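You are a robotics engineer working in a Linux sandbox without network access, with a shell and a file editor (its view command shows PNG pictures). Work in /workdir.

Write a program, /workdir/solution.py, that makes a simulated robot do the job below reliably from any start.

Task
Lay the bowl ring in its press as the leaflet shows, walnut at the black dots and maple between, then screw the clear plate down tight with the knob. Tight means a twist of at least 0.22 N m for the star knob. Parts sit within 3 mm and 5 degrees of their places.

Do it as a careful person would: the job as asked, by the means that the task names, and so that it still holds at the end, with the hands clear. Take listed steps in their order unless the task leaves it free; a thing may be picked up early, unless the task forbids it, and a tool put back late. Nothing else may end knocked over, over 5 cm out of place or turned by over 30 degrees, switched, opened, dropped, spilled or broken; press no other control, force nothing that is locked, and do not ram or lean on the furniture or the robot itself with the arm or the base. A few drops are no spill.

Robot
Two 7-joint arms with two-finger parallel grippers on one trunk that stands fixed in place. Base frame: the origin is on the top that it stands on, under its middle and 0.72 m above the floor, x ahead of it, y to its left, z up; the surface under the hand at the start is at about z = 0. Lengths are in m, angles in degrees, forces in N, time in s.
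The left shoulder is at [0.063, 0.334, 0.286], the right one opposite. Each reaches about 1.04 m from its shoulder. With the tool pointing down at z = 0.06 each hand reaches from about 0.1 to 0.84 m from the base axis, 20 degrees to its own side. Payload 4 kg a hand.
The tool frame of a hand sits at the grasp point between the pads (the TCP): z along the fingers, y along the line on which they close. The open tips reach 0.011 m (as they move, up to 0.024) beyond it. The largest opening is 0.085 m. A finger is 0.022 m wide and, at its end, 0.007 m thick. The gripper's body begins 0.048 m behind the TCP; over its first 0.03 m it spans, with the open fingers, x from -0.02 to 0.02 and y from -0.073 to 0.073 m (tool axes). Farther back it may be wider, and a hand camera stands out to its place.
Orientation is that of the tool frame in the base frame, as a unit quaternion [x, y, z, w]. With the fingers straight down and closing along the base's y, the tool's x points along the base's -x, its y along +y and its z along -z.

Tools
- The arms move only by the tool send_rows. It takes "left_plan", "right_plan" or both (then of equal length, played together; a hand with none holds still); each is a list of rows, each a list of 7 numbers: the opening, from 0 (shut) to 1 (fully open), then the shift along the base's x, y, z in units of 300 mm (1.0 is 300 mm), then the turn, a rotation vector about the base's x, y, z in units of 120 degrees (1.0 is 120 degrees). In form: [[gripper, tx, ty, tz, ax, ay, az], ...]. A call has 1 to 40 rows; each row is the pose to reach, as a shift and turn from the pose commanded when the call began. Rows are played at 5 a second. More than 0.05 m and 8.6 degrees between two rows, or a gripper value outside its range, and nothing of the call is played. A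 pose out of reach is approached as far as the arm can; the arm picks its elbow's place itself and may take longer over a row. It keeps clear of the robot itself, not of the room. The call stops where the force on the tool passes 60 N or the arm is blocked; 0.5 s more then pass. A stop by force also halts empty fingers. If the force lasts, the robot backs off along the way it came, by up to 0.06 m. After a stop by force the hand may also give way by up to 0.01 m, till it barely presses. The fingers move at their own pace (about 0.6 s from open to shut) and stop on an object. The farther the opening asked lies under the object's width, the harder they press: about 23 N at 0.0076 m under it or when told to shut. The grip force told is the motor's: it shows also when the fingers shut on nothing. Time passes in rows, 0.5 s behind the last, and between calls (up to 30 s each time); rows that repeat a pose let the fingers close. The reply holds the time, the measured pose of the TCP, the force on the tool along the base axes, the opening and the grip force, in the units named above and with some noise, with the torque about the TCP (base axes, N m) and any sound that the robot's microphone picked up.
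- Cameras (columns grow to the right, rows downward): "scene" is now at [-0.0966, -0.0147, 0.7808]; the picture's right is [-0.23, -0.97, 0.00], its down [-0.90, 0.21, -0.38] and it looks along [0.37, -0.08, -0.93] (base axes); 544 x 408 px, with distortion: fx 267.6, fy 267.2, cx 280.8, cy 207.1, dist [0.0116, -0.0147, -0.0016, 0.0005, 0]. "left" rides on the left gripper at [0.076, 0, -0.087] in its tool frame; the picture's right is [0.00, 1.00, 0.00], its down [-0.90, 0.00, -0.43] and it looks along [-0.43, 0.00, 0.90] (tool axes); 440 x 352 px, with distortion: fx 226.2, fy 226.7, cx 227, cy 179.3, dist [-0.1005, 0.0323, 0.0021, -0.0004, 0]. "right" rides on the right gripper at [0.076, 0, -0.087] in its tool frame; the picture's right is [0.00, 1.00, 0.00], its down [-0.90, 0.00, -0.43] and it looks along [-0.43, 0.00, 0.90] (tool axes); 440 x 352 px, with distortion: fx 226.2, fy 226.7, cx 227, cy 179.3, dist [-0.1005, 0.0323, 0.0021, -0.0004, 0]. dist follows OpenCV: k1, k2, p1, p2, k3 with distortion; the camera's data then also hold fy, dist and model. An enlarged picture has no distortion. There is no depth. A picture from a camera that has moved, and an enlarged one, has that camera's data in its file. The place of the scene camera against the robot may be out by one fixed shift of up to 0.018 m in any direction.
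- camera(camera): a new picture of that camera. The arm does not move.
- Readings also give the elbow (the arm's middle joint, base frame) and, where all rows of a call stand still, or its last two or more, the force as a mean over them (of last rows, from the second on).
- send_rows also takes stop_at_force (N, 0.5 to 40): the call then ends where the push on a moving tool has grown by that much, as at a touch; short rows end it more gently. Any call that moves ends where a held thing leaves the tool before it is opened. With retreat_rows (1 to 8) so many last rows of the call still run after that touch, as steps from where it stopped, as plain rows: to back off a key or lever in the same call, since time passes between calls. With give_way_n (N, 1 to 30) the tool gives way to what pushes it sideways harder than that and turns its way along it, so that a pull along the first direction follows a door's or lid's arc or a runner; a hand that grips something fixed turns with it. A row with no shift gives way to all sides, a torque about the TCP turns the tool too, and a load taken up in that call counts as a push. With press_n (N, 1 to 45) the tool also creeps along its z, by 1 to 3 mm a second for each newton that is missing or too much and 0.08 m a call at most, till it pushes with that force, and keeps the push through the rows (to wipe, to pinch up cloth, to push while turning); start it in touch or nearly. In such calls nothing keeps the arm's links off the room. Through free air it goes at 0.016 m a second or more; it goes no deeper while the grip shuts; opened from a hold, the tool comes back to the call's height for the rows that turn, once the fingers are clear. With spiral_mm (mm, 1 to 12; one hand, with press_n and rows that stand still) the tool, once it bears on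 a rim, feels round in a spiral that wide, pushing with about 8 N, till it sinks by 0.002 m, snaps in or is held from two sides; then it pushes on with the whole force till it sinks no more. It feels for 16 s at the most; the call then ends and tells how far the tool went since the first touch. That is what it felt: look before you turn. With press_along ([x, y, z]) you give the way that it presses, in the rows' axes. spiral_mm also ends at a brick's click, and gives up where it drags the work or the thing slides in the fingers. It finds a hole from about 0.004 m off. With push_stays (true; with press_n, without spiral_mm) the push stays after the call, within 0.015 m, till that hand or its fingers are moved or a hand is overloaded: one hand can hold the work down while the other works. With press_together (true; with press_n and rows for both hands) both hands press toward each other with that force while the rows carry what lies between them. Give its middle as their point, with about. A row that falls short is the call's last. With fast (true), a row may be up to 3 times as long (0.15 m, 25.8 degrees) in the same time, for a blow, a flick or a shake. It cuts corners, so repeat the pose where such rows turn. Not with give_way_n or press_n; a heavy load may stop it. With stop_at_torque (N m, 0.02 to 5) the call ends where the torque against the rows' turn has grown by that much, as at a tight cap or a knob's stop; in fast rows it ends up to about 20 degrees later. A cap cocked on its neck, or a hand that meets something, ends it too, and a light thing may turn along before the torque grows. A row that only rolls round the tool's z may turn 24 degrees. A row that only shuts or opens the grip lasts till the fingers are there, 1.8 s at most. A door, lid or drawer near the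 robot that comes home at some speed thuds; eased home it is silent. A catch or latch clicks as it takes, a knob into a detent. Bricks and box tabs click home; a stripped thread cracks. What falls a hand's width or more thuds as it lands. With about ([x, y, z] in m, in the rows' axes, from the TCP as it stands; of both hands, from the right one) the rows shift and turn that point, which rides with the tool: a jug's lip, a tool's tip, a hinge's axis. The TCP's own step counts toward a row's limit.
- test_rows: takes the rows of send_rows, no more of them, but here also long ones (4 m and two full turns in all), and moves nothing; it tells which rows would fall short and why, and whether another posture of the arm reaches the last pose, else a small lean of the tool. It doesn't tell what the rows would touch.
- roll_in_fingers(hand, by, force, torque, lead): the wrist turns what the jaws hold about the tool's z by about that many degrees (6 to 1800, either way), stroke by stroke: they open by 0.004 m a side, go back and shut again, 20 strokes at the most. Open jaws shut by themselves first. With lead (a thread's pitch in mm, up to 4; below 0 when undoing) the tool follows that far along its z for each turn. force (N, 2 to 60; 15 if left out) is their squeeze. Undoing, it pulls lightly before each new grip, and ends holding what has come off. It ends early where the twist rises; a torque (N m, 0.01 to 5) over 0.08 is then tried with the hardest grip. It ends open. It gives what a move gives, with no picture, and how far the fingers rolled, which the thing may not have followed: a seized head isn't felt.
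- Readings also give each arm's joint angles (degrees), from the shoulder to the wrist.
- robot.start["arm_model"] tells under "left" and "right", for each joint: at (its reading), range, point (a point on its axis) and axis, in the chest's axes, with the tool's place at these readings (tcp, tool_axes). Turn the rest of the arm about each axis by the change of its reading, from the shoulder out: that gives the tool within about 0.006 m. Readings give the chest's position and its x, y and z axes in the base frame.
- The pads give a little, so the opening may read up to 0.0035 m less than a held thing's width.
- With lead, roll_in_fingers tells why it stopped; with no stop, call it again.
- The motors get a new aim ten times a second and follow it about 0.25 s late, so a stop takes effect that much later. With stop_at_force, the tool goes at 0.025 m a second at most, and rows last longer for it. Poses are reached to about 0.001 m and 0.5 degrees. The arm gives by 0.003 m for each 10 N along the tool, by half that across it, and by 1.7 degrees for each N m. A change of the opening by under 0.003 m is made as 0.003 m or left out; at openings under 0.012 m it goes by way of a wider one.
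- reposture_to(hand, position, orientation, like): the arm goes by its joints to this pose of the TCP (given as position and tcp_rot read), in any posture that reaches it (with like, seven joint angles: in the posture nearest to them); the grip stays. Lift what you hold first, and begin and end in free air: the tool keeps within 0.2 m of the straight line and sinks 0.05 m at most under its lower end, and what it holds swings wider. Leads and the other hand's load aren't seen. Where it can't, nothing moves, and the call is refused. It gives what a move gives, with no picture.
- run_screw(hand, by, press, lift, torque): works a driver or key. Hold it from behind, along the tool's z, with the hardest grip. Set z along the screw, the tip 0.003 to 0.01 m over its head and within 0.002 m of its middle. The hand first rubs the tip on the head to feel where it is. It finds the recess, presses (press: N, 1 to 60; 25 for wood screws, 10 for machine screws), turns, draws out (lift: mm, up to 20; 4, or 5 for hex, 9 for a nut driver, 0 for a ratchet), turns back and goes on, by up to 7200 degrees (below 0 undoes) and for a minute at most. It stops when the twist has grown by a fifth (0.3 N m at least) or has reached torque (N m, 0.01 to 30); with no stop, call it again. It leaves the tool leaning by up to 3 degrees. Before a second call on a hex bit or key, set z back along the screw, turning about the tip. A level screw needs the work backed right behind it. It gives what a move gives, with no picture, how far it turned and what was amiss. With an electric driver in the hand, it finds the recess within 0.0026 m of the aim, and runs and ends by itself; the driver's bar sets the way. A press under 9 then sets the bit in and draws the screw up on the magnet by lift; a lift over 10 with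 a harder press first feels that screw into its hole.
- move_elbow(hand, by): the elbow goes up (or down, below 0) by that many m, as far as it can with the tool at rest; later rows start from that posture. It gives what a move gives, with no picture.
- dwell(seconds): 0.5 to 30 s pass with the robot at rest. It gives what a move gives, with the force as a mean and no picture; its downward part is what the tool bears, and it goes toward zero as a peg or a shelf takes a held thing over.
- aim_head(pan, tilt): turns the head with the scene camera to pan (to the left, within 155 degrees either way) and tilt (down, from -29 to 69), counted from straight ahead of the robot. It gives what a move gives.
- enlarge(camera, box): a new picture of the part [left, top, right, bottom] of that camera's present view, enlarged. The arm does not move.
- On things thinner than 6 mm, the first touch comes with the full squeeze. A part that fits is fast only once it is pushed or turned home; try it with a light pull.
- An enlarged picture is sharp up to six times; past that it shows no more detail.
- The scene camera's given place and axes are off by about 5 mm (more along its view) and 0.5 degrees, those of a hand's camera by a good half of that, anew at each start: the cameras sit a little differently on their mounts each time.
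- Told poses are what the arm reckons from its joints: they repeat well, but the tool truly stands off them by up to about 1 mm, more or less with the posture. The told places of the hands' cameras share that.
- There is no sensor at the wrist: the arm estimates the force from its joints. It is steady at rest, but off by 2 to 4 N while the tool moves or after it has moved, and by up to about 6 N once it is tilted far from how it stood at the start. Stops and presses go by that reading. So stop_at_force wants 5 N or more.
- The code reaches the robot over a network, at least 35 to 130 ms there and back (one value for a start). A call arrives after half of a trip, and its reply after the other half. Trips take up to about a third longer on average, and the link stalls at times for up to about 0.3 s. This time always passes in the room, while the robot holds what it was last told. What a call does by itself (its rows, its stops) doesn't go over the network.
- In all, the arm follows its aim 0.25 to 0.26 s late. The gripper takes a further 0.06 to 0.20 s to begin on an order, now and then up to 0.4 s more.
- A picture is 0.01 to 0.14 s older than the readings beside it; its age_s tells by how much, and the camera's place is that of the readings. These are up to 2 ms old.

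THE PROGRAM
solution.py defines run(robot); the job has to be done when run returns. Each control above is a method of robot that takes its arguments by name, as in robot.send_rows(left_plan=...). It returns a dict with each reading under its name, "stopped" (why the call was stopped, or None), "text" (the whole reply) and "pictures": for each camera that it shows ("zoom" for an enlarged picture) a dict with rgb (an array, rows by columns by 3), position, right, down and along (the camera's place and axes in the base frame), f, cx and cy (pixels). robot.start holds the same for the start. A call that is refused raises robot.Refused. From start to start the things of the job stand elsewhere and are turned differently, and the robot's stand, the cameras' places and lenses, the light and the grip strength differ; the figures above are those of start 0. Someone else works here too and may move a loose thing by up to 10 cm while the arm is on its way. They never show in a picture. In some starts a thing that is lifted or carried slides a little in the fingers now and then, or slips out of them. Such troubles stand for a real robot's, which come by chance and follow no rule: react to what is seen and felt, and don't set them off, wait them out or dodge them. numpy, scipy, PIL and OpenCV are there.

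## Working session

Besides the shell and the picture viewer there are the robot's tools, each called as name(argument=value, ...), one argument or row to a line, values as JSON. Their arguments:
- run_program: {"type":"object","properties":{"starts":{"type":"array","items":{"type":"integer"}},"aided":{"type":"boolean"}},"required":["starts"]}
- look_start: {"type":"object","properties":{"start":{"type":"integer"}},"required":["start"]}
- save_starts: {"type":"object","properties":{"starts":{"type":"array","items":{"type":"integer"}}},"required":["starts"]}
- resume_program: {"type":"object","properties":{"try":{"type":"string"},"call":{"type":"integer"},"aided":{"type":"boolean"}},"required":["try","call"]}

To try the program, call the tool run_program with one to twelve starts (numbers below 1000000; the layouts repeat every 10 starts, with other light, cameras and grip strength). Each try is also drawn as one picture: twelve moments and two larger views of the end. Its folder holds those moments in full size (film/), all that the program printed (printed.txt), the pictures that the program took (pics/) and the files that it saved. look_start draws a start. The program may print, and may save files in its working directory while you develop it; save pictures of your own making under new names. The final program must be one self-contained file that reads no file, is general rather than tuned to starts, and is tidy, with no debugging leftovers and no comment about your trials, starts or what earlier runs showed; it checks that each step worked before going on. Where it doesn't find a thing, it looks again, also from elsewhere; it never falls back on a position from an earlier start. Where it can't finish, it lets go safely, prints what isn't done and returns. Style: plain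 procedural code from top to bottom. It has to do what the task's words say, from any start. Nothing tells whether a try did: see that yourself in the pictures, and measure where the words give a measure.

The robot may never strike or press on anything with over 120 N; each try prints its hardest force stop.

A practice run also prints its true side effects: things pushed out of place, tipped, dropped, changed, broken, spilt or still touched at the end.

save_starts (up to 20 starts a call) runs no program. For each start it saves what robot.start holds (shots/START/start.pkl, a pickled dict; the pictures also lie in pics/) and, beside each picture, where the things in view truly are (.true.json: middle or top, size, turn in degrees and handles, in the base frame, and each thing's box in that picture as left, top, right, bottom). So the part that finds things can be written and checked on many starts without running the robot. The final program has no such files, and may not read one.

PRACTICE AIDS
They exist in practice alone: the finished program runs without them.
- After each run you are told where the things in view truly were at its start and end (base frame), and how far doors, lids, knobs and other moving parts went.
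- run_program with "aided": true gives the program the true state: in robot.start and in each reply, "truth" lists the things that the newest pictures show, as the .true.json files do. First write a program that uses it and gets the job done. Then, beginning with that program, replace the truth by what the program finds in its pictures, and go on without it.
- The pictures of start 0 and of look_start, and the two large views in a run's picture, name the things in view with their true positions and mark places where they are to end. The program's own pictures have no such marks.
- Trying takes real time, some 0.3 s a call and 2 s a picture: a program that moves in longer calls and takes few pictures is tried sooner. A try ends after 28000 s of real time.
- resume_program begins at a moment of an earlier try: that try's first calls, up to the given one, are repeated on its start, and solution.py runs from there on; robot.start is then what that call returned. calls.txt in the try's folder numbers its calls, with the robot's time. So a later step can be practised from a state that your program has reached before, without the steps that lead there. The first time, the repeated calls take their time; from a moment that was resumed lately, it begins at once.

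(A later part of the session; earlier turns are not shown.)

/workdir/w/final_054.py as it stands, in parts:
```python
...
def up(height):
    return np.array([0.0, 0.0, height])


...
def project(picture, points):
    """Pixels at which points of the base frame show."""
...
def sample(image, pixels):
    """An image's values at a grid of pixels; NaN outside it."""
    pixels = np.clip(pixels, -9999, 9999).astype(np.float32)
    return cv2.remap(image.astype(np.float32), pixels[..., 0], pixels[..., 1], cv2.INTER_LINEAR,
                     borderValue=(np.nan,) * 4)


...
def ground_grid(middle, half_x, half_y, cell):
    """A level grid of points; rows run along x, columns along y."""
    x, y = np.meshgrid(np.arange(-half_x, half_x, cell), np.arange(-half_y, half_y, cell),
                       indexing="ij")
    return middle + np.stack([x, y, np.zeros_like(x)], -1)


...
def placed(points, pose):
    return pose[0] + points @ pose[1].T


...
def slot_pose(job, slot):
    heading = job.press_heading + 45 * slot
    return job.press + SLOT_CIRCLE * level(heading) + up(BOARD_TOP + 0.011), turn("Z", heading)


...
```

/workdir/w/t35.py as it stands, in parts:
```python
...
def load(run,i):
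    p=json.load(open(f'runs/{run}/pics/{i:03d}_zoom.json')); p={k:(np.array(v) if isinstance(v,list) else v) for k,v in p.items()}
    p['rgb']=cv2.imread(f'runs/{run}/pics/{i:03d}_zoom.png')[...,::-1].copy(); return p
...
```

View /workdir/runs/054_start101/film.png

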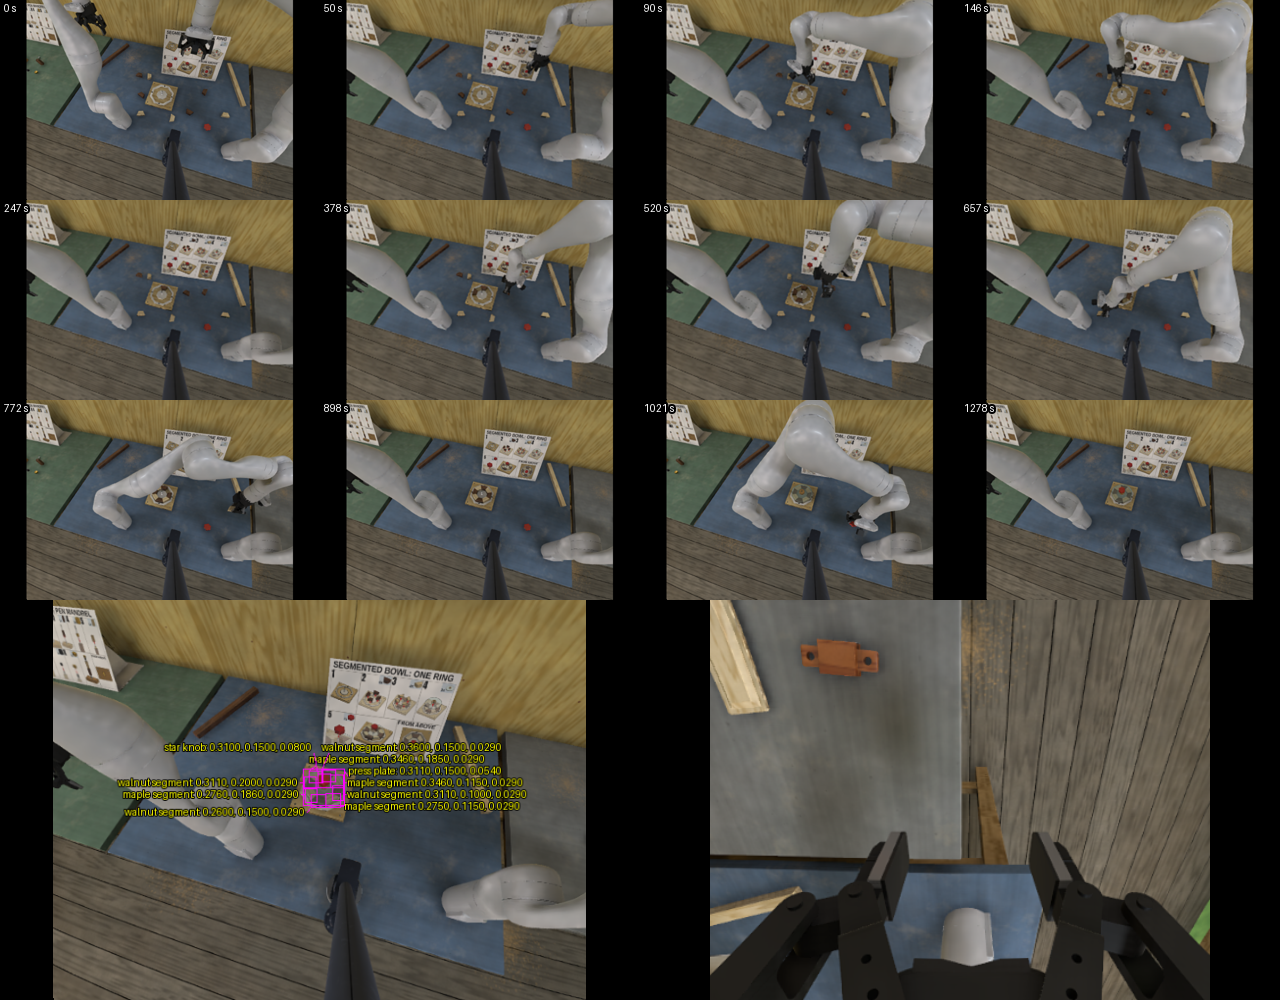

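run_program(
  starts=[104,105,106],
)

```text
start 104: the program ran to its end; ended at 946 s after 373 calls; force stops 0; side effects: none; picture: runs/055_start104/film.png
truly, at the start (base frame, m): walnut segment middle [0.249, 0.021, 0.011], turned 83.0 degrees; maple segment middle [0.032, 0.238, 0.011], turned 94.0 degrees; walnut segment middle [0.358, 0.141, 0.011], turned -116.0 degrees; walnut segment middle [0.194, 0.371, 0.011], turned 156.0 degrees; maple segment middle [0.206, -0.058, 0.011], turned -150.0 degrees; walnut segment middle [0.317, -0.208, 0.011], turned -96.0 degrees; maple segment middle [0.298, 0.357, 0.011], turned 119.0 degrees; press plate middle [0.318, 0.475, 0.014], turned -89.0 degrees; star knob middle [0.344, 0.035, 0.012], turned 123.0 degrees; bowl ring leaflet middle [0.528, 0.162, 0.133], turned -81.0 degrees; long walnut strip middle [0.47, 0.65, 0.011], turned -22.0 degrees
truly, at the end (base frame, m): walnut segment middle [0.26, 0.148, 0.029], turned -90.0 degrees; maple segment middle [0.244, 0.186, 0.029], turned -45.0 degrees; walnut segment middle [0.209, 0.1, 0.029], turned 180.0 degrees; maple segment middle [0.244, 0.114, 0.029], turned -135.0 degrees; walnut segment middle [0.209, 0.199, 0.029], turned 0.0 degrees; maple segment middle [0.174, 0.184, 0.029], turned 45.0 degrees; walnut segment middle [0.159, 0.149, 0.029], turned 90.0 degrees; maple segment middle [0.174, 0.115, 0.029], turned 135.0 degrees; press plate middle [0.21, 0.15, 0.054], turned -147.0 degrees; star knob middle [0.21, 0.15, 0.079], turned -3.0 degrees
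Mishap: the walnut was not between the fingers.
Mishap: stopped in row 5 (right hand): the held thing left the tool; the commanded pose is now the measured one.
The ring is laid and the plate is screwed down tight.

start 105: the program ran to its end; ended at 743 s after 297 calls; force stops 0; side effects: none; picture: runs/055_start105/film.png
truly, at the start (base frame, m): walnut segment middle [0.454, 0.139, 0.011], turned 50.0 degrees; maple segment middle [0.16, -0.042, 0.011], turned -91.0 degrees; walnut segment middle [0.446, -0.12, 0.011], turned -165.0 degrees; maple segment middle [0.135, 0.232, 0.011], turned 1.0 degrees; walnut segment middle [0.319, 0.309, 0.011], turned 18.0 degrees; maple segment middle [0.109, -0.115, 0.011], turned -87.0 degrees; walnut segment middle [0.357, 0.035, 0.011], turned 149.0 degrees; maple segment middle [0.154, 0.165, 0.011], turned -129.0 degrees; press plate middle [0.356, 0.444, 0.014], turned 109.0 degrees; star knob middle [0.454, 0.02, 0.012], turned 125.0 degrees; bowl ring leaflet middle [0.622, 0.121, 0.133], turned -96.0 degrees; long walnut strip middle [0.57, 0.65, 0.011], turned -22.0 degrees
truly, at the end (base frame, m): walnut segment middle [0.361, 0.151, 0.029], turned -90.0 degrees; maple segment middle [0.276, 0.114, 0.029], turned 135.0 degrees; walnut segment middle [0.311, 0.1, 0.029], turned 180.0 degrees; maple segment middle [0.276, 0.186, 0.029], turned 45.0 degrees; walnut segment middle [0.311, 0.2, 0.029], turned 0.0 degrees; maple segment middle [0.346, 0.115, 0.029], turned -135.0 degrees; walnut segment middle [0.26, 0.149, 0.029], turned 90.0 degrees; maple segment middle [0.346, 0.185, 0.029], turned -45.0 degrees; press plate middle [0.31, 0.15, 0.054], turned -67.0 degrees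; star knob middle [0.31, 0.15, 0.08], turned -28.0 degrees
Mishap: the plate was not between the fingers.
The ring is laid and the plate is screwed down tight.

start 106: the program ran to its end; ended at 924 s after 357 calls; force stops 0; side effects: none; picture: runs/055_start106/film.png
truly, at the start (base frame, m): walnut segment middle [0.06, 0.241, 0.011], turned -172.0 degrees; maple segment middle [0.374, 0.056, 0.011], turned -83.0 degrees; walnut segment middle [0.091, -0.071, 0.011], turned 4.0 degrees; maple segment middle [0.436, 0.247, 0.011], turned 79.0 degrees; walnut segment middle [0.352, 0.404, 0.011], turned 45.0 degrees; maple segment middle [0.177, -0.159, 0.011], turned -79.0 degrees; walnut segment middle [0.396, 0.145, 0.011], turned 92.0 degrees; maple segment middle [0.386, 0.334, 0.011], turned -145.0 degrees; press plate middle [0.194, 0.606, 0.014], turned -71.0 degrees; star knob middle [0.254, 0.047, 0.012], turned 135.0 degrees; long walnut strip middle [0.52, 0.7, 0.011], turned -22.0 degrees; bowl ring leaflet middle [0.605, 0.059, 0.133], turned -86.0 degrees
truly, at the end (base frame, m): walnut segment middle [0.26, 0.25, 0.029], turned 0.0 degrees; maple segment middle [0.225, 0.236, 0.029], turned 45.0 degrees; walnut segment middle [0.259, 0.149, 0.029], turned -180.0 degrees; maple segment middle [0.296, 0.235, 0.029], turned -45.0 degrees; walnut segment middle [0.21, 0.199, 0.029], turned 90.0 degrees; maple segment middle [0.295, 0.165, 0.029], turned -135.0 degrees; walnut segment middle [0.31, 0.2, 0.029], turned -90.0 degrees; maple segment middle [0.225, 0.164, 0.029], turned 135.0 degrees; press plate middle [0.26, 0.2, 0.054], turned -98.0 degrees; star knob middle [0.26, 0.2, 0.08], turned -66.0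 degrees
The ring is laid and the plate is screwed down tight.
```

run_program(
  starts=[107,108,109],
)

```text
start 107: the program ran to its end; ended at 1042 s after 410 calls; force stops 0; side effects: none; picture: runs/056_start107/film.png
truly, at the start (base frame, m): walnut segment middle [0.274, 0.35, 0.011], turned 169.0 degrees; maple segment middle [0.458, 0.178, 0.011], turned 149.0 degrees; walnut segment middle [0.126, -0.122, 0.011], turned -17.0 degrees; maple segment middle [0.466, 0.282, 0.011], turned -75.0 degrees; walnut segment middle [0.182, 0.436, 0.011], turned -75.0 degrees; maple segment middle [0.379, -0.165, 0.011], turned -23.0 degrees; walnut segment middle [0.455, -0.162, 0.011], turned 59.0 degrees; maple segment middle [0.351, 0.294, 0.011], turned -61.0 degrees; press plate middle [0.326, 0.457, 0.014], turned -89.0 degrees; star knob middle [0.212, -0.072, 0.012], turned 29.0 degrees; long walnut strip middle [0.57, 0.65, 0.011], turned -22.0 degrees; bowl ring leaflet middle [0.608, 0.053, 0.133], turned -88.0 degrees
truly, at the end (base frame, m): walnut segment middle [0.36, 0.151, 0.029], turned -90.0 degrees; maple segment middle [0.275, 0.186, 0.029], turned 45.0 degrees; walnut segment middle [0.31, 0.201, 0.029], turned 0.0 degrees; maple segment middle [0.274, 0.116, 0.029], turned 135.0 degrees; walnut segment middle [0.31, 0.101, 0.029], turned -180.0 degrees; maple segment middle [0.346, 0.116, 0.029], turned -135.0 degrees; walnut segment middle [0.26, 0.151, 0.029], turned 90.0 degrees; maple segment middle [0.345, 0.186, 0.029], turned -45.0 degrees; press plate middle [0.311, 0.151, 0.054], turned -151.0 degrees; star knob middle [0.31, 0.15, 0.079], turned -18.0 degrees
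Mishap: stopped (right hand): the held thing left the tool; the commanded pose is now the measured one.
Mishap: stopped (right hand): the held thing left the tool; the commanded pose is now the measured one.
The ring is laid and the plate is screwed down tight.

start 108: the program ran to its end; ended at 1032 s after 409 calls; force stops 0; side effects: none; picture: runs/056_start108/film.png
truly, at the start (base frame, m): walnut segment middle [0.445, 0.016, 0.011], turned 159.0 degrees; walnut segment middle [0.202, -0.386, 0.011], turned -110.0 degrees; maple segment middle [0.339, 0.158, 0.011], turned 85.0 degrees; walnut segment middle [0.394, -0.183, 0.011], turned 67.0 degrees; maple segment middle [0.255, -0.595, 0.011], turned -19.0 degrees; walnut segment middle [0.192, -0.46, 0.011], turned -163.0 degrees; maple segment middle [0.131, -0.042, 0.011], turned -145.0 degrees; press plate middle [0.207, 0.212, 0.014], turned -104.0 degrees; star knob middle [0.323, -0.356, 0.012], turned -157.0 degrees; bowl ring leaflet middle [0.556, -0.362, 0.133], turned -84.0 degrees; long maple strip middle [0.51, -0.7, 0.011], turned 18.0 degrees
truly, at the end (base frame, m): walnut segment middle [0.21, -0.201, 0.029], turned 90.0 degrees; maple segment middle [0.224, -0.166, 0.029], turned 45.0 degrees; walnut segment middle [0.26, -0.15, 0.029], turned 0.0 degrees; maple segment middle [0.225, -0.236, 0.029], turned 135.0 degrees; walnut segment middle [0.31, -0.201, 0.029], turned 90.0 degrees; maple segment middle [0.295, -0.236, 0.029], turned -135.0 degrees; walnut segment middle [0.26, -0.251, 0.029], turned 180.0 degrees; maple segment middle [0.296, -0.166, 0.029], turned -45.0 degrees; press plate middle [0.261, -0.2, 0.054], turned -164.0 degrees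; star knob middle [0.26, -0.2, 0.079], turned -170.0 degrees
Mishap: stopped in row 2 (left hand): the held thing left the tool; the commanded pose is now the measured one.
Mishap: the walnut lay astray on the press.
The ring is laid and the plate is screwed down tight.

start 109: the program ran to its end; ended at 821 s after 323 calls; force stops 0; side effects: none; picture: runs/056_start109/film.png
truly, at the start (base frame, m): walnut segment middle [0.185, 0.305, 0.011], turned 141.0 degrees; maple segment middle [0.061, -0.091, 0.011], turned -153.0 degrees; walnut segment middle [0.345, 0.088, 0.011], turned -57.0 degrees; maple segment middle [0.241, 0.403, 0.011], turned 61.0 degrees; walnut segment middle [0.027, 0.207, 0.011], turned -44.0 degrees; maple segment middle [0.348, 0.013, 0.011], turned -45.0 degrees; walnut segment middle [0.178, -0.252, 0.011], turned -127.0 degrees; maple segment middle [0.355, 0.243, 0.011], turned -69.0 degrees; press plate middle [0.361, 0.472, 0.014], turned -94.0 degrees; star knob middle [0.245, -0.023, 0.012], turned -19.0 degrees; bowl ring leaflet middle [0.505, 0.055, 0.133], turned -93.0 degrees; long walnut strip middle [0.47, 0.65, 0.011], turned -22.0 degrees
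truly, at the end (base frame, m): walnut segment middle [0.21, 0.2, 0.029], turned 0.0 degrees; maple segment middle [0.246, 0.116, 0.029], turned -135.0 degrees; walnut segment middle [0.26, 0.151, 0.029], turned -90.0 degrees; maple segment middle [0.175, 0.115, 0.029], turned 135.0 degrees; walnut segment middle [0.16, 0.15, 0.029], turned 90.0 degrees; maple segment middle [0.175, 0.186, 0.029], turned 45.0 degrees; walnut segment middle [0.21, 0.1, 0.029], turned 180.0 degrees; maple segment middle [0.245, 0.185, 0.029], turned -45.0 degrees; press plate middle [0.21, 0.15, 0.054], turned -153.0 degrees; star knob middle [0.21, 0.15, 0.08], turned -163.0 degrees
The ring is laid and the plate is screwed down tight.
```

```bash
cd /workdir && cmp solution.py w/final_054.py && echo same-as-tested && ls runs/056_start108 && head -c 600 runs/056_start108/calls.txt && echo ... && tail -n 22 runs/056_start108/calls.txt | cut -c1-260; for d in runs/05[456]_start10?; do echo "== $d"; cat $d/printed.txt | cut -c1-120; done
```

```text
same-as-tested
calls.txt
film
film.png
pics
printed.txt
solution.py
1 8.1 s reposture_to
2 10.6 s reposture_to
3 10.7 s enlarge
4 15.9 s reposture_to
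5 16.0 s enlarge
6 21.4 s reposture_to
7 21.5 s enlarge
8 26.7 s reposture_to
9 26.8 s enlarge
10 33.6 s reposture_to
11 36.7 s reposture_to
12 38.5 s reposture_to
13 38.6 s camera
14 38.7 s enlarge
15 39.1 s enlarge
16 39.4 s enlarge
17 39.8 s enlarge
18 40.2 s enlarge
19 41.9 s enlarge
20 42.3 s enlarge
21 42.6 s enlarge
22 42.9 s enlarge
23 44.5 s send_rows
24 50.1 s reposture_to
25 53.5 s reposture_to
26 55.4 s reposture_to
27 55.5 s enlarge
28 57.8 s send_rows
29 59.4 s send_rows
30 60.8 s send_rows
31 62.2 ...
388 834.9 s send_rows
389 838.1 s reposture_to
390 848.8 s reposture_to
391 848.9 s enlarge
392 850.6 s send_rows
393 917.0 s roll_in_fingers
394 977.7 s roll_in_fingers
395 999.6 s roll_in_fingers
396 1000.5 s send_rows
397 1001.7 s send_rows
398 1010.1 s reposture_to
399 1010.1 s enlarge
400 1012.1 s send_rows
401 1013.2 s send_rows
402 1014.8 s send_rows
403 1015.8 s send_rows
404 1017.3 s send_rows
405 1018.3 s send_rows
406 1018.4 s enlarge
407 1023.4 s reposture_to
408 1029.4 s reposture_to
409 1031.6 s reposture_to
== runs/054_start100
Mishap: stopped in row 3 (left hand): the held thing left the tool; the commanded pose is now the measured one.
Mishap: the maple was not between the fingers.
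The ring is laid and the plate is screwed down tight.
== runs/054_start101
Mishap: stopped (right hand): the held thing left the tool; the commanded pose is now the measured one.
Mishap: the walnut lay astray on the press.
Mishap: stopped (right hand): the held thing left the tool; the commanded pose is now the measured one.
Mishap: stopped in row 5 (left hand): the held thing left the tool; the commanded pose is now the measured one.
Mishap: the walnut was not between the fingers.
Mishap: stopped in row 5 (right hand): the held thing left the tool; the commanded pose is now the measured one.
Mishap: stopped (right hand): the held thing left the tool; the commanded pose is now the measured one.
The ring is laid and the plate is screwed down tight.
== runs/054_start102
Mishap: the walnut was not between the fingers.
The ring is laid and the plate is screwed down tight.
== runs/054_start103
The ring is laid and the plate is screwed down tight.
== runs/055_start104
Mishap: the walnut was not between the fingers.
Mishap: stopped in row 5 (right hand): the held thing left the tool; the commanded pose is now the measured one.
The ring is laid and the plate is screwed down tight.
== runs/055_start105
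Mishap: the plate was not between the fingers.
The ring is laid and the plate is screwed down tight.
== runs/055_start106
The ring is laid and the plate is screwed down tight.
== runs/056_start107
Mishap: stopped (right hand): the held thing left the tool; the commanded pose is now the measured one.
Mishap: stopped (right hand): the held thing left the tool; the commanded pose is now the measured one.
The ring is laid and the plate is screwed down tight.
== runs/056_start108
Mishap: stopped in row 2 (left hand): the held thing left the tool; the commanded pose is now the measured one.
Mishap: the walnut lay astray on the press.
The ring is laid and the plate is screwed down tight.
== runs/056_start109
The ring is laid and the plate is screwed down tight.
```

View /workdir/runs/056_start108/film.png

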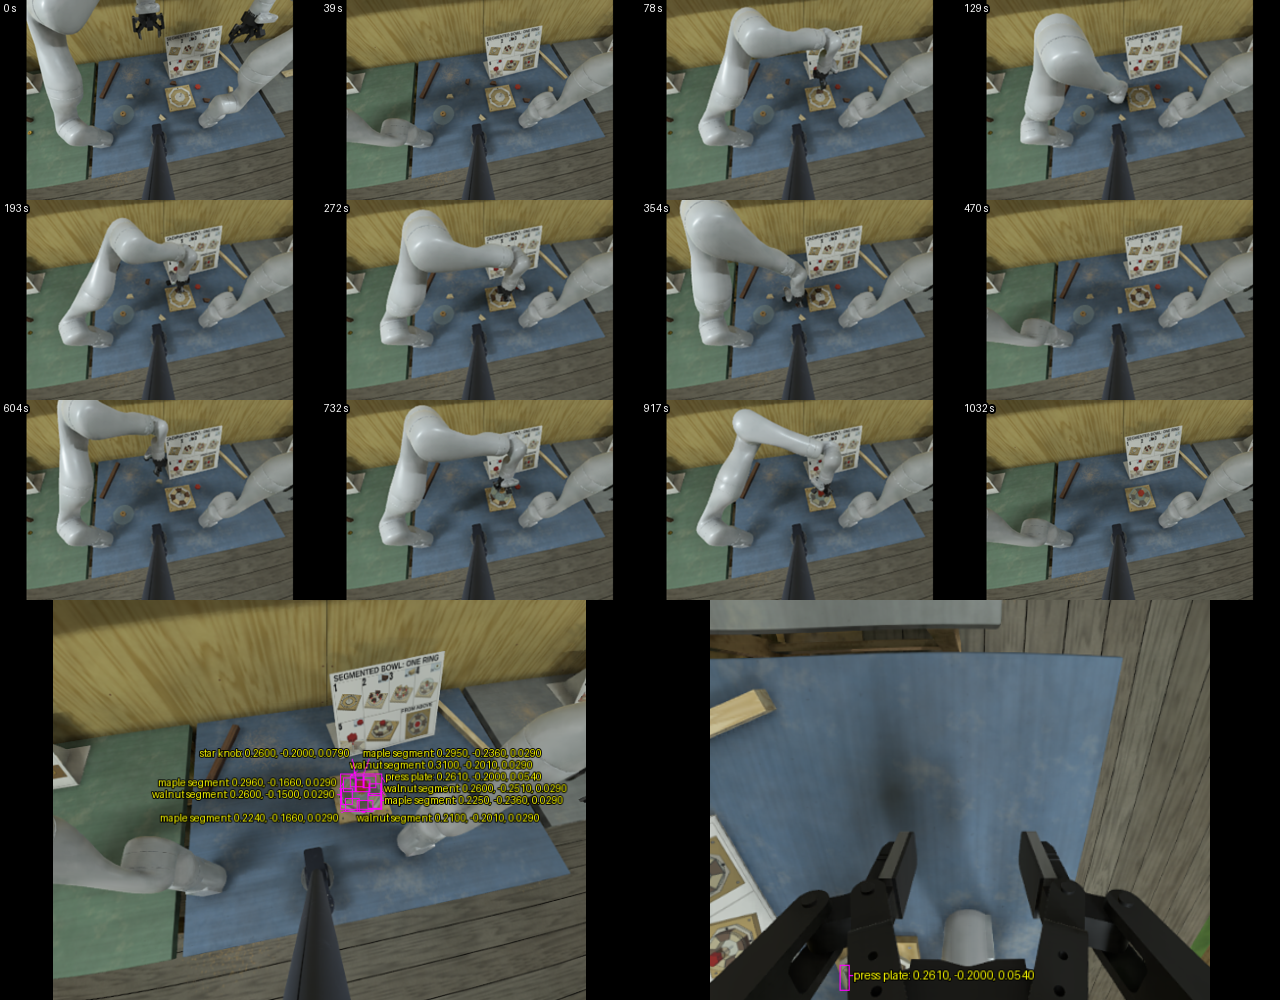

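```bash
cd /workdir && python3 - <<'EOF'
import numpy as np
# end states as reported by the runs: rod axis, then (wood, x, y, yaw) in mm and degrees, then the plate
E={
100:((210,-150),[('w',210,-100,0),('m',245,-186,-135),('w',209,-201,180),('m',175,-115,45),('w',260,-151,-90),('m',245,-116,-45),('w',159,-151,90),('m',175,-186,135)],(210,-151)),
101:((310,150),[('w',260,150,-90),('m',346,115,-135),('w',311,200,-1),('m',276,186,45),('w',311,100,180),('m',346,185,-45),('w',360,150,-90),('m',275,115,135)],(311,150)),
102:((260,-200),[('w',211,-200,90),('m',296,-236,-135),('w',261,-150,0),('m',226,-164,45),('w',310,-200,-90),('m',296,-165,-45),('w',261,-250,-180),('m',226,-236,135)],(261,-200)),
103:((160,200),[('w',160,250,0),('m',124,236,45),('w',211,200,-90),('m',196,165,-135),('w',110,200,90),('m',196,235,-45),('w',160,150,-180),('m',125,165,135)],(161,200)),
104:((210,150),[('w',260,148,-90),('m',244,186,-45),('w',209,100,180),('m',244,114,-135),('w',209,199,0),('m',174,184,45),('w',159,149,90),('m',174,115,135)],(210,150)),
105:((310,150),[('w',361,151,-90),('m',276,114,135),('w',311,100,180),('m',276,186,45),('w',311,200,0),('m',346,115,-135),('w',260,149,90),('m',346,185,-45)],(310,150)),
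106:((260,200),[('w',260,250,0),('m',225,236,45),('w',259,149,-180),('m',296,235,-45),('w',210,199,90),('m',295,165,-135),('w',310,200,-90),('m',225,164,135)],(260,200)),
107:((310,150),[('w',360,151,-90),('m',275,186,45),('w',310,201,0),('m',274,116,135),('w',310,101,-180),('m',346,116,-135),('w',260,151,90),('m',345,186,-45)],(311,151)),
108:((260,-200),[('w',210,-201,90),('m',224,-166,45),('w',260,-150,0),('m',225,-236,135),('w',310,-201,90),('m',295,-236,-135),('w',260,-251,180),('m',296,-166,-45)],(261,-200)),
109:((210,150),[('w',210,200,0),('m',246,116,-135),('w',260,151,-90),('m',175,115,135),('w',160,150,90),('m',175,186,45),('w',210,100,180),('m',245,185,-45)],(210,150))}
wrap=lambda a,p:(a+p/2)%p-p/2
for k,(c,S,pl) in E.items():
    off,ang,slots,flip,wood=[],[],set(),0,True
    for w,x,y,yaw in S:
        d=np.array([x,y])-c; s=round(np.degrees(np.arctan2(d[1],d[0]))/45)%8; slots.add(s)
        off.append(np.linalg.norm(d-49.75*np.array([np.cos(s*np.pi/4),np.sin(s*np.pi/4)])))
        ang.append(abs(wrap(yaw-(45*s-90),180))); flip+=abs(wrap(yaw-(45*s-90),360))>90; wood&=w=='wm'[s%2]
    print(k,'slots',len(slots),'woods ok',wood,'max off %.1f mm'%max(off),'max turn %.0f'%max(ang),'reading 180 off',flip,'plate off %.1f'%np.linalg.norm(np.subtract(pl,c)))
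EOF
for d in runs/05[456]_start10?; do echo $d $(grep -c 'left the tool' $d/printed.txt) $(grep -c 'not between' $d/printed.txt); done; grep -h '^   twist' runs/0[23]*/printed.txt | sort | uniq -c | sort -k3 -n | tail -12
```

```text
100 slots 8 woods ok True max off 1.6 mm max turn 0 reading 180 off 0 plate off 1.0
101 slots 8 woods ok True max off 1.4 mm max turn 1 reading 180 off 1 plate off 1.0
102 slots 8 woods ok True max off 1.4 mm max turn 0 reading 180 off 0 plate off 1.0
103 slots 8 woods ok True max off 1.2 mm max turn 0 reading 180 off 0 plate off 1.0
104 slots 8 woods ok True max off 2.0 mm max turn 0 reading 180 off 0 plate off 0.0
105 slots 8 woods ok True max off 1.6 mm max turn 0 reading 180 off 0 plate off 0.0
106 slots 8 woods ok True max off 1.6 mm max turn 0 reading 180 off 0 plate off 0.0
107 slots 8 woods ok True max off 1.4 mm max turn 0 reading 180 off 0 plate off 1.4
108 slots 8 woods ok True max off 1.4 mm max turn 0 reading 180 off 1 plate off 1.0
109 slots 8 woods ok True max off 1.4 mm max turn 0 reading 180 off 0 plate off 0.0
runs/054_start100 1 1
runs/054_start101 5 1
runs/054_start102 0 1
runs/054_start103 0 0
runs/055_start104 1 1
runs/055_start105 0 1
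runs/055_start106 0 0
runs/056_start107 2 0
runs/056_start108 1 0
runs/056_start109 0 0
      1    twist 0.6399999999999999
      2    twist 0.64
      1    twist 0.6799999999999999
      1    twist 0.6900000000000001
      1    twist 0.7100000000000001
      1    twist 0.75
      1    twist 0.77
      1    twist 0.89
      1    twist 1.0
      1    twist 1.07
      1    twist 1.23
      1    twist 1.29
```

```bash
cd /workdir && grep -ho "tilt', 1[0-9][0-9][^)]*" runs/*/printed.txt | sort | uniq -c | head; cat > w/t48.py <<'EOF'
# rectified top faces of the eight laid segments, from the last views of the open ring
import sys,glob,json; sys.path.insert(0,'w')
from final_054 import *
rows=[]
for run_,press in (('056_start108',(0.26,-0.2)),('054_start101',(0.31,0.15)),('056_start109',(0.21,0.15))):
    job=SimpleNamespace(press=np.array([*press,0.]),press_heading=0); best=[]
    for f in sorted(glob.glob(f'runs/{run_}/pics/*zoom*.json')):
        if 'true' in f: continue
        p={k:(np.array(v) if isinstance(v,list) else v) for k,v in json.load(open(f)).items()}
        if p['position'][2]>0.5: continue
        px=project(p,job.press+up(0.03))
        if np.abs(px-[220,176]).max()>90 and np.abs(px-[p['cx'],p['cy']]).max()>0: 
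            im=cv2.imread(f[:-5]+'.png'); h,w=im.shape[:2]
            if np.abs(px/[w,h]-0.5).max()>0.2: continue
        p['rgb']=cv2.imread(f[:-5]+'.png')[...,::-1]; h,w=p['rgb'].shape[:2]
        if (p['f']*0.1/np.linalg.norm(p['position']-job.press))<h/2: best.append((f,p))
    print(run_,[b[0][-14:] for b in best])
    f,p=best[-2]
    g=ground_grid(up(0.011),0.018,0.03,0.0003)
    rows.append(np.hstack([np.nan_to_num(sample(p['rgb'],project(p,placed(g,slot_pose(job,s))))) for s in (0,2,4,6,1,3,5,7)]))
im=(255*(np.vstack(rows)/255)**0.7).astype(np.uint8)
cv2.imwrite('w/a.png',im[...,::-1])
EOF
python3 w/t48.py
```

```text
     13 tilt', 180, [0.0, 0.023]
056_start108 ['/004_zoom.json', '/007_zoom.json', '/010_zoom.json', '/013_zoom.json', '/051_zoom.json', '/053_zoom.json', '/056_zoom.json', '/058_zoom.json', '/061_zoom.json', '/063_zoom.json', '/085_zoom.json', '/087_zoom.json', '/089_zoom.json', '/092_zoom.json', '/094_zoom.json', '/096_zoom.json', '/349_zoom.json', '/351_zoom.json', '/353_zoom.json', '/355_zoom.json', '/357_zoom.json', '/359_zoom.json']
054_start101 ['/004_zoom.json', '/007_zoom.json', '/010_zoom.json', '/013_zoom.json', '/048_zoom.json', '/051_zoom.json', '/054_zoom.json', '/056_zoom.json', '/059_zoom.json', '/061_zoom.json', '/082_zoom.json', '/085_zoom.json', '/087_zoom.json', '/090_zoom.json', '/092_zoom.json', '/095_zoom.json', '/111_zoom.json', '/113_zoom.json', '/115_zoom.json', '/118_zoom.json', '/120_zoom.json', '/122_zoom.json', '/162_zoom.json', '/164_zoom.json', '/166_zoom.json', '/169_zoom.json', '/171_zoom.json', '/173_zoom.json', '/266_zoom.json', '/268_zoom.json', '/270_zoom.json', '/272_zoom.json', '/274_zoom.json', '/276_zoom.json', '/456_zoom.json', '/458_zoom.json', '/460_zoom.json', '/462_zoom.json', '/464_zoom.json', '/466_zoom.json']
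056_start109 ['/004_zoom.json', '/007_zoom.json', '/010_zoom.json', '/013_zoom.json', '/272_zoom.json', '/274_zoom.json', '/276_zoom.json', '/278_zoom.json', '/281_zoom.json', '/283_zoom.json']
```

View /workdir/w/a.png

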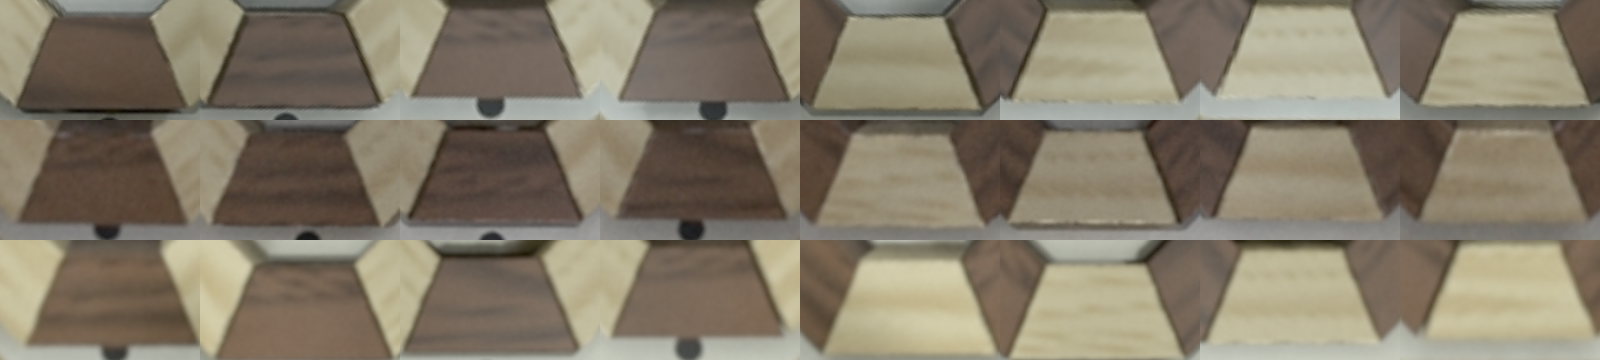

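```bash
cd /workdir && grep -hoE "\('(walnut|maple) segment', \[[^]]*\], 'yaw', [-0-9.]+, 'tilt', [0-9]+" runs/*/printed.txt | sed -E "s/.*'tilt', //" | sort -n | uniq -c | tr '\n' ';'; echo; python3 - <<'EOF'
import re,glob,numpy as np
P=[(.21,-.15),(.31,.15),(.26,-.2),(.16,.2),(.21,.15),(.31,.15),(.26,.2),(.31,.15),(.26,-.2),(.21,.15)]
seen=set()
for f in sorted(glob.glob('/workdir/runs/*/printed.txt')):
    k=int(re.search(r'start(\d+)',f)[1])%10
    for m in re.finditer(r"\('(\w+) segment', \[([^]]*)\], 'yaw', ([-0-9.]+), 'tilt', (\d+)",open(f).read()):
        c=np.array(eval(m[2])); d=c[:2]-P[k]
        if abs(c[2]-0.029)<0.001 and abs(np.linalg.norm(d)-0.05)<0.003:
            e=(float(m[3])-np.degrees(np.arctan2(d[1],d[0]))+90+180)%360-180
            if abs(e)>90: seen.add((f.split('/')[-2],m[1],m[3],'tilt',m[4]))
print(seen)
EOF
cmp solution.py w/final_054.py && echo same-as-tested; grep -nE 'pickle|open\(|truth|DEV' solution.py
```

```text
    262 0;      1 19;      1 47;      2 90;
set()
same-as-tested
```

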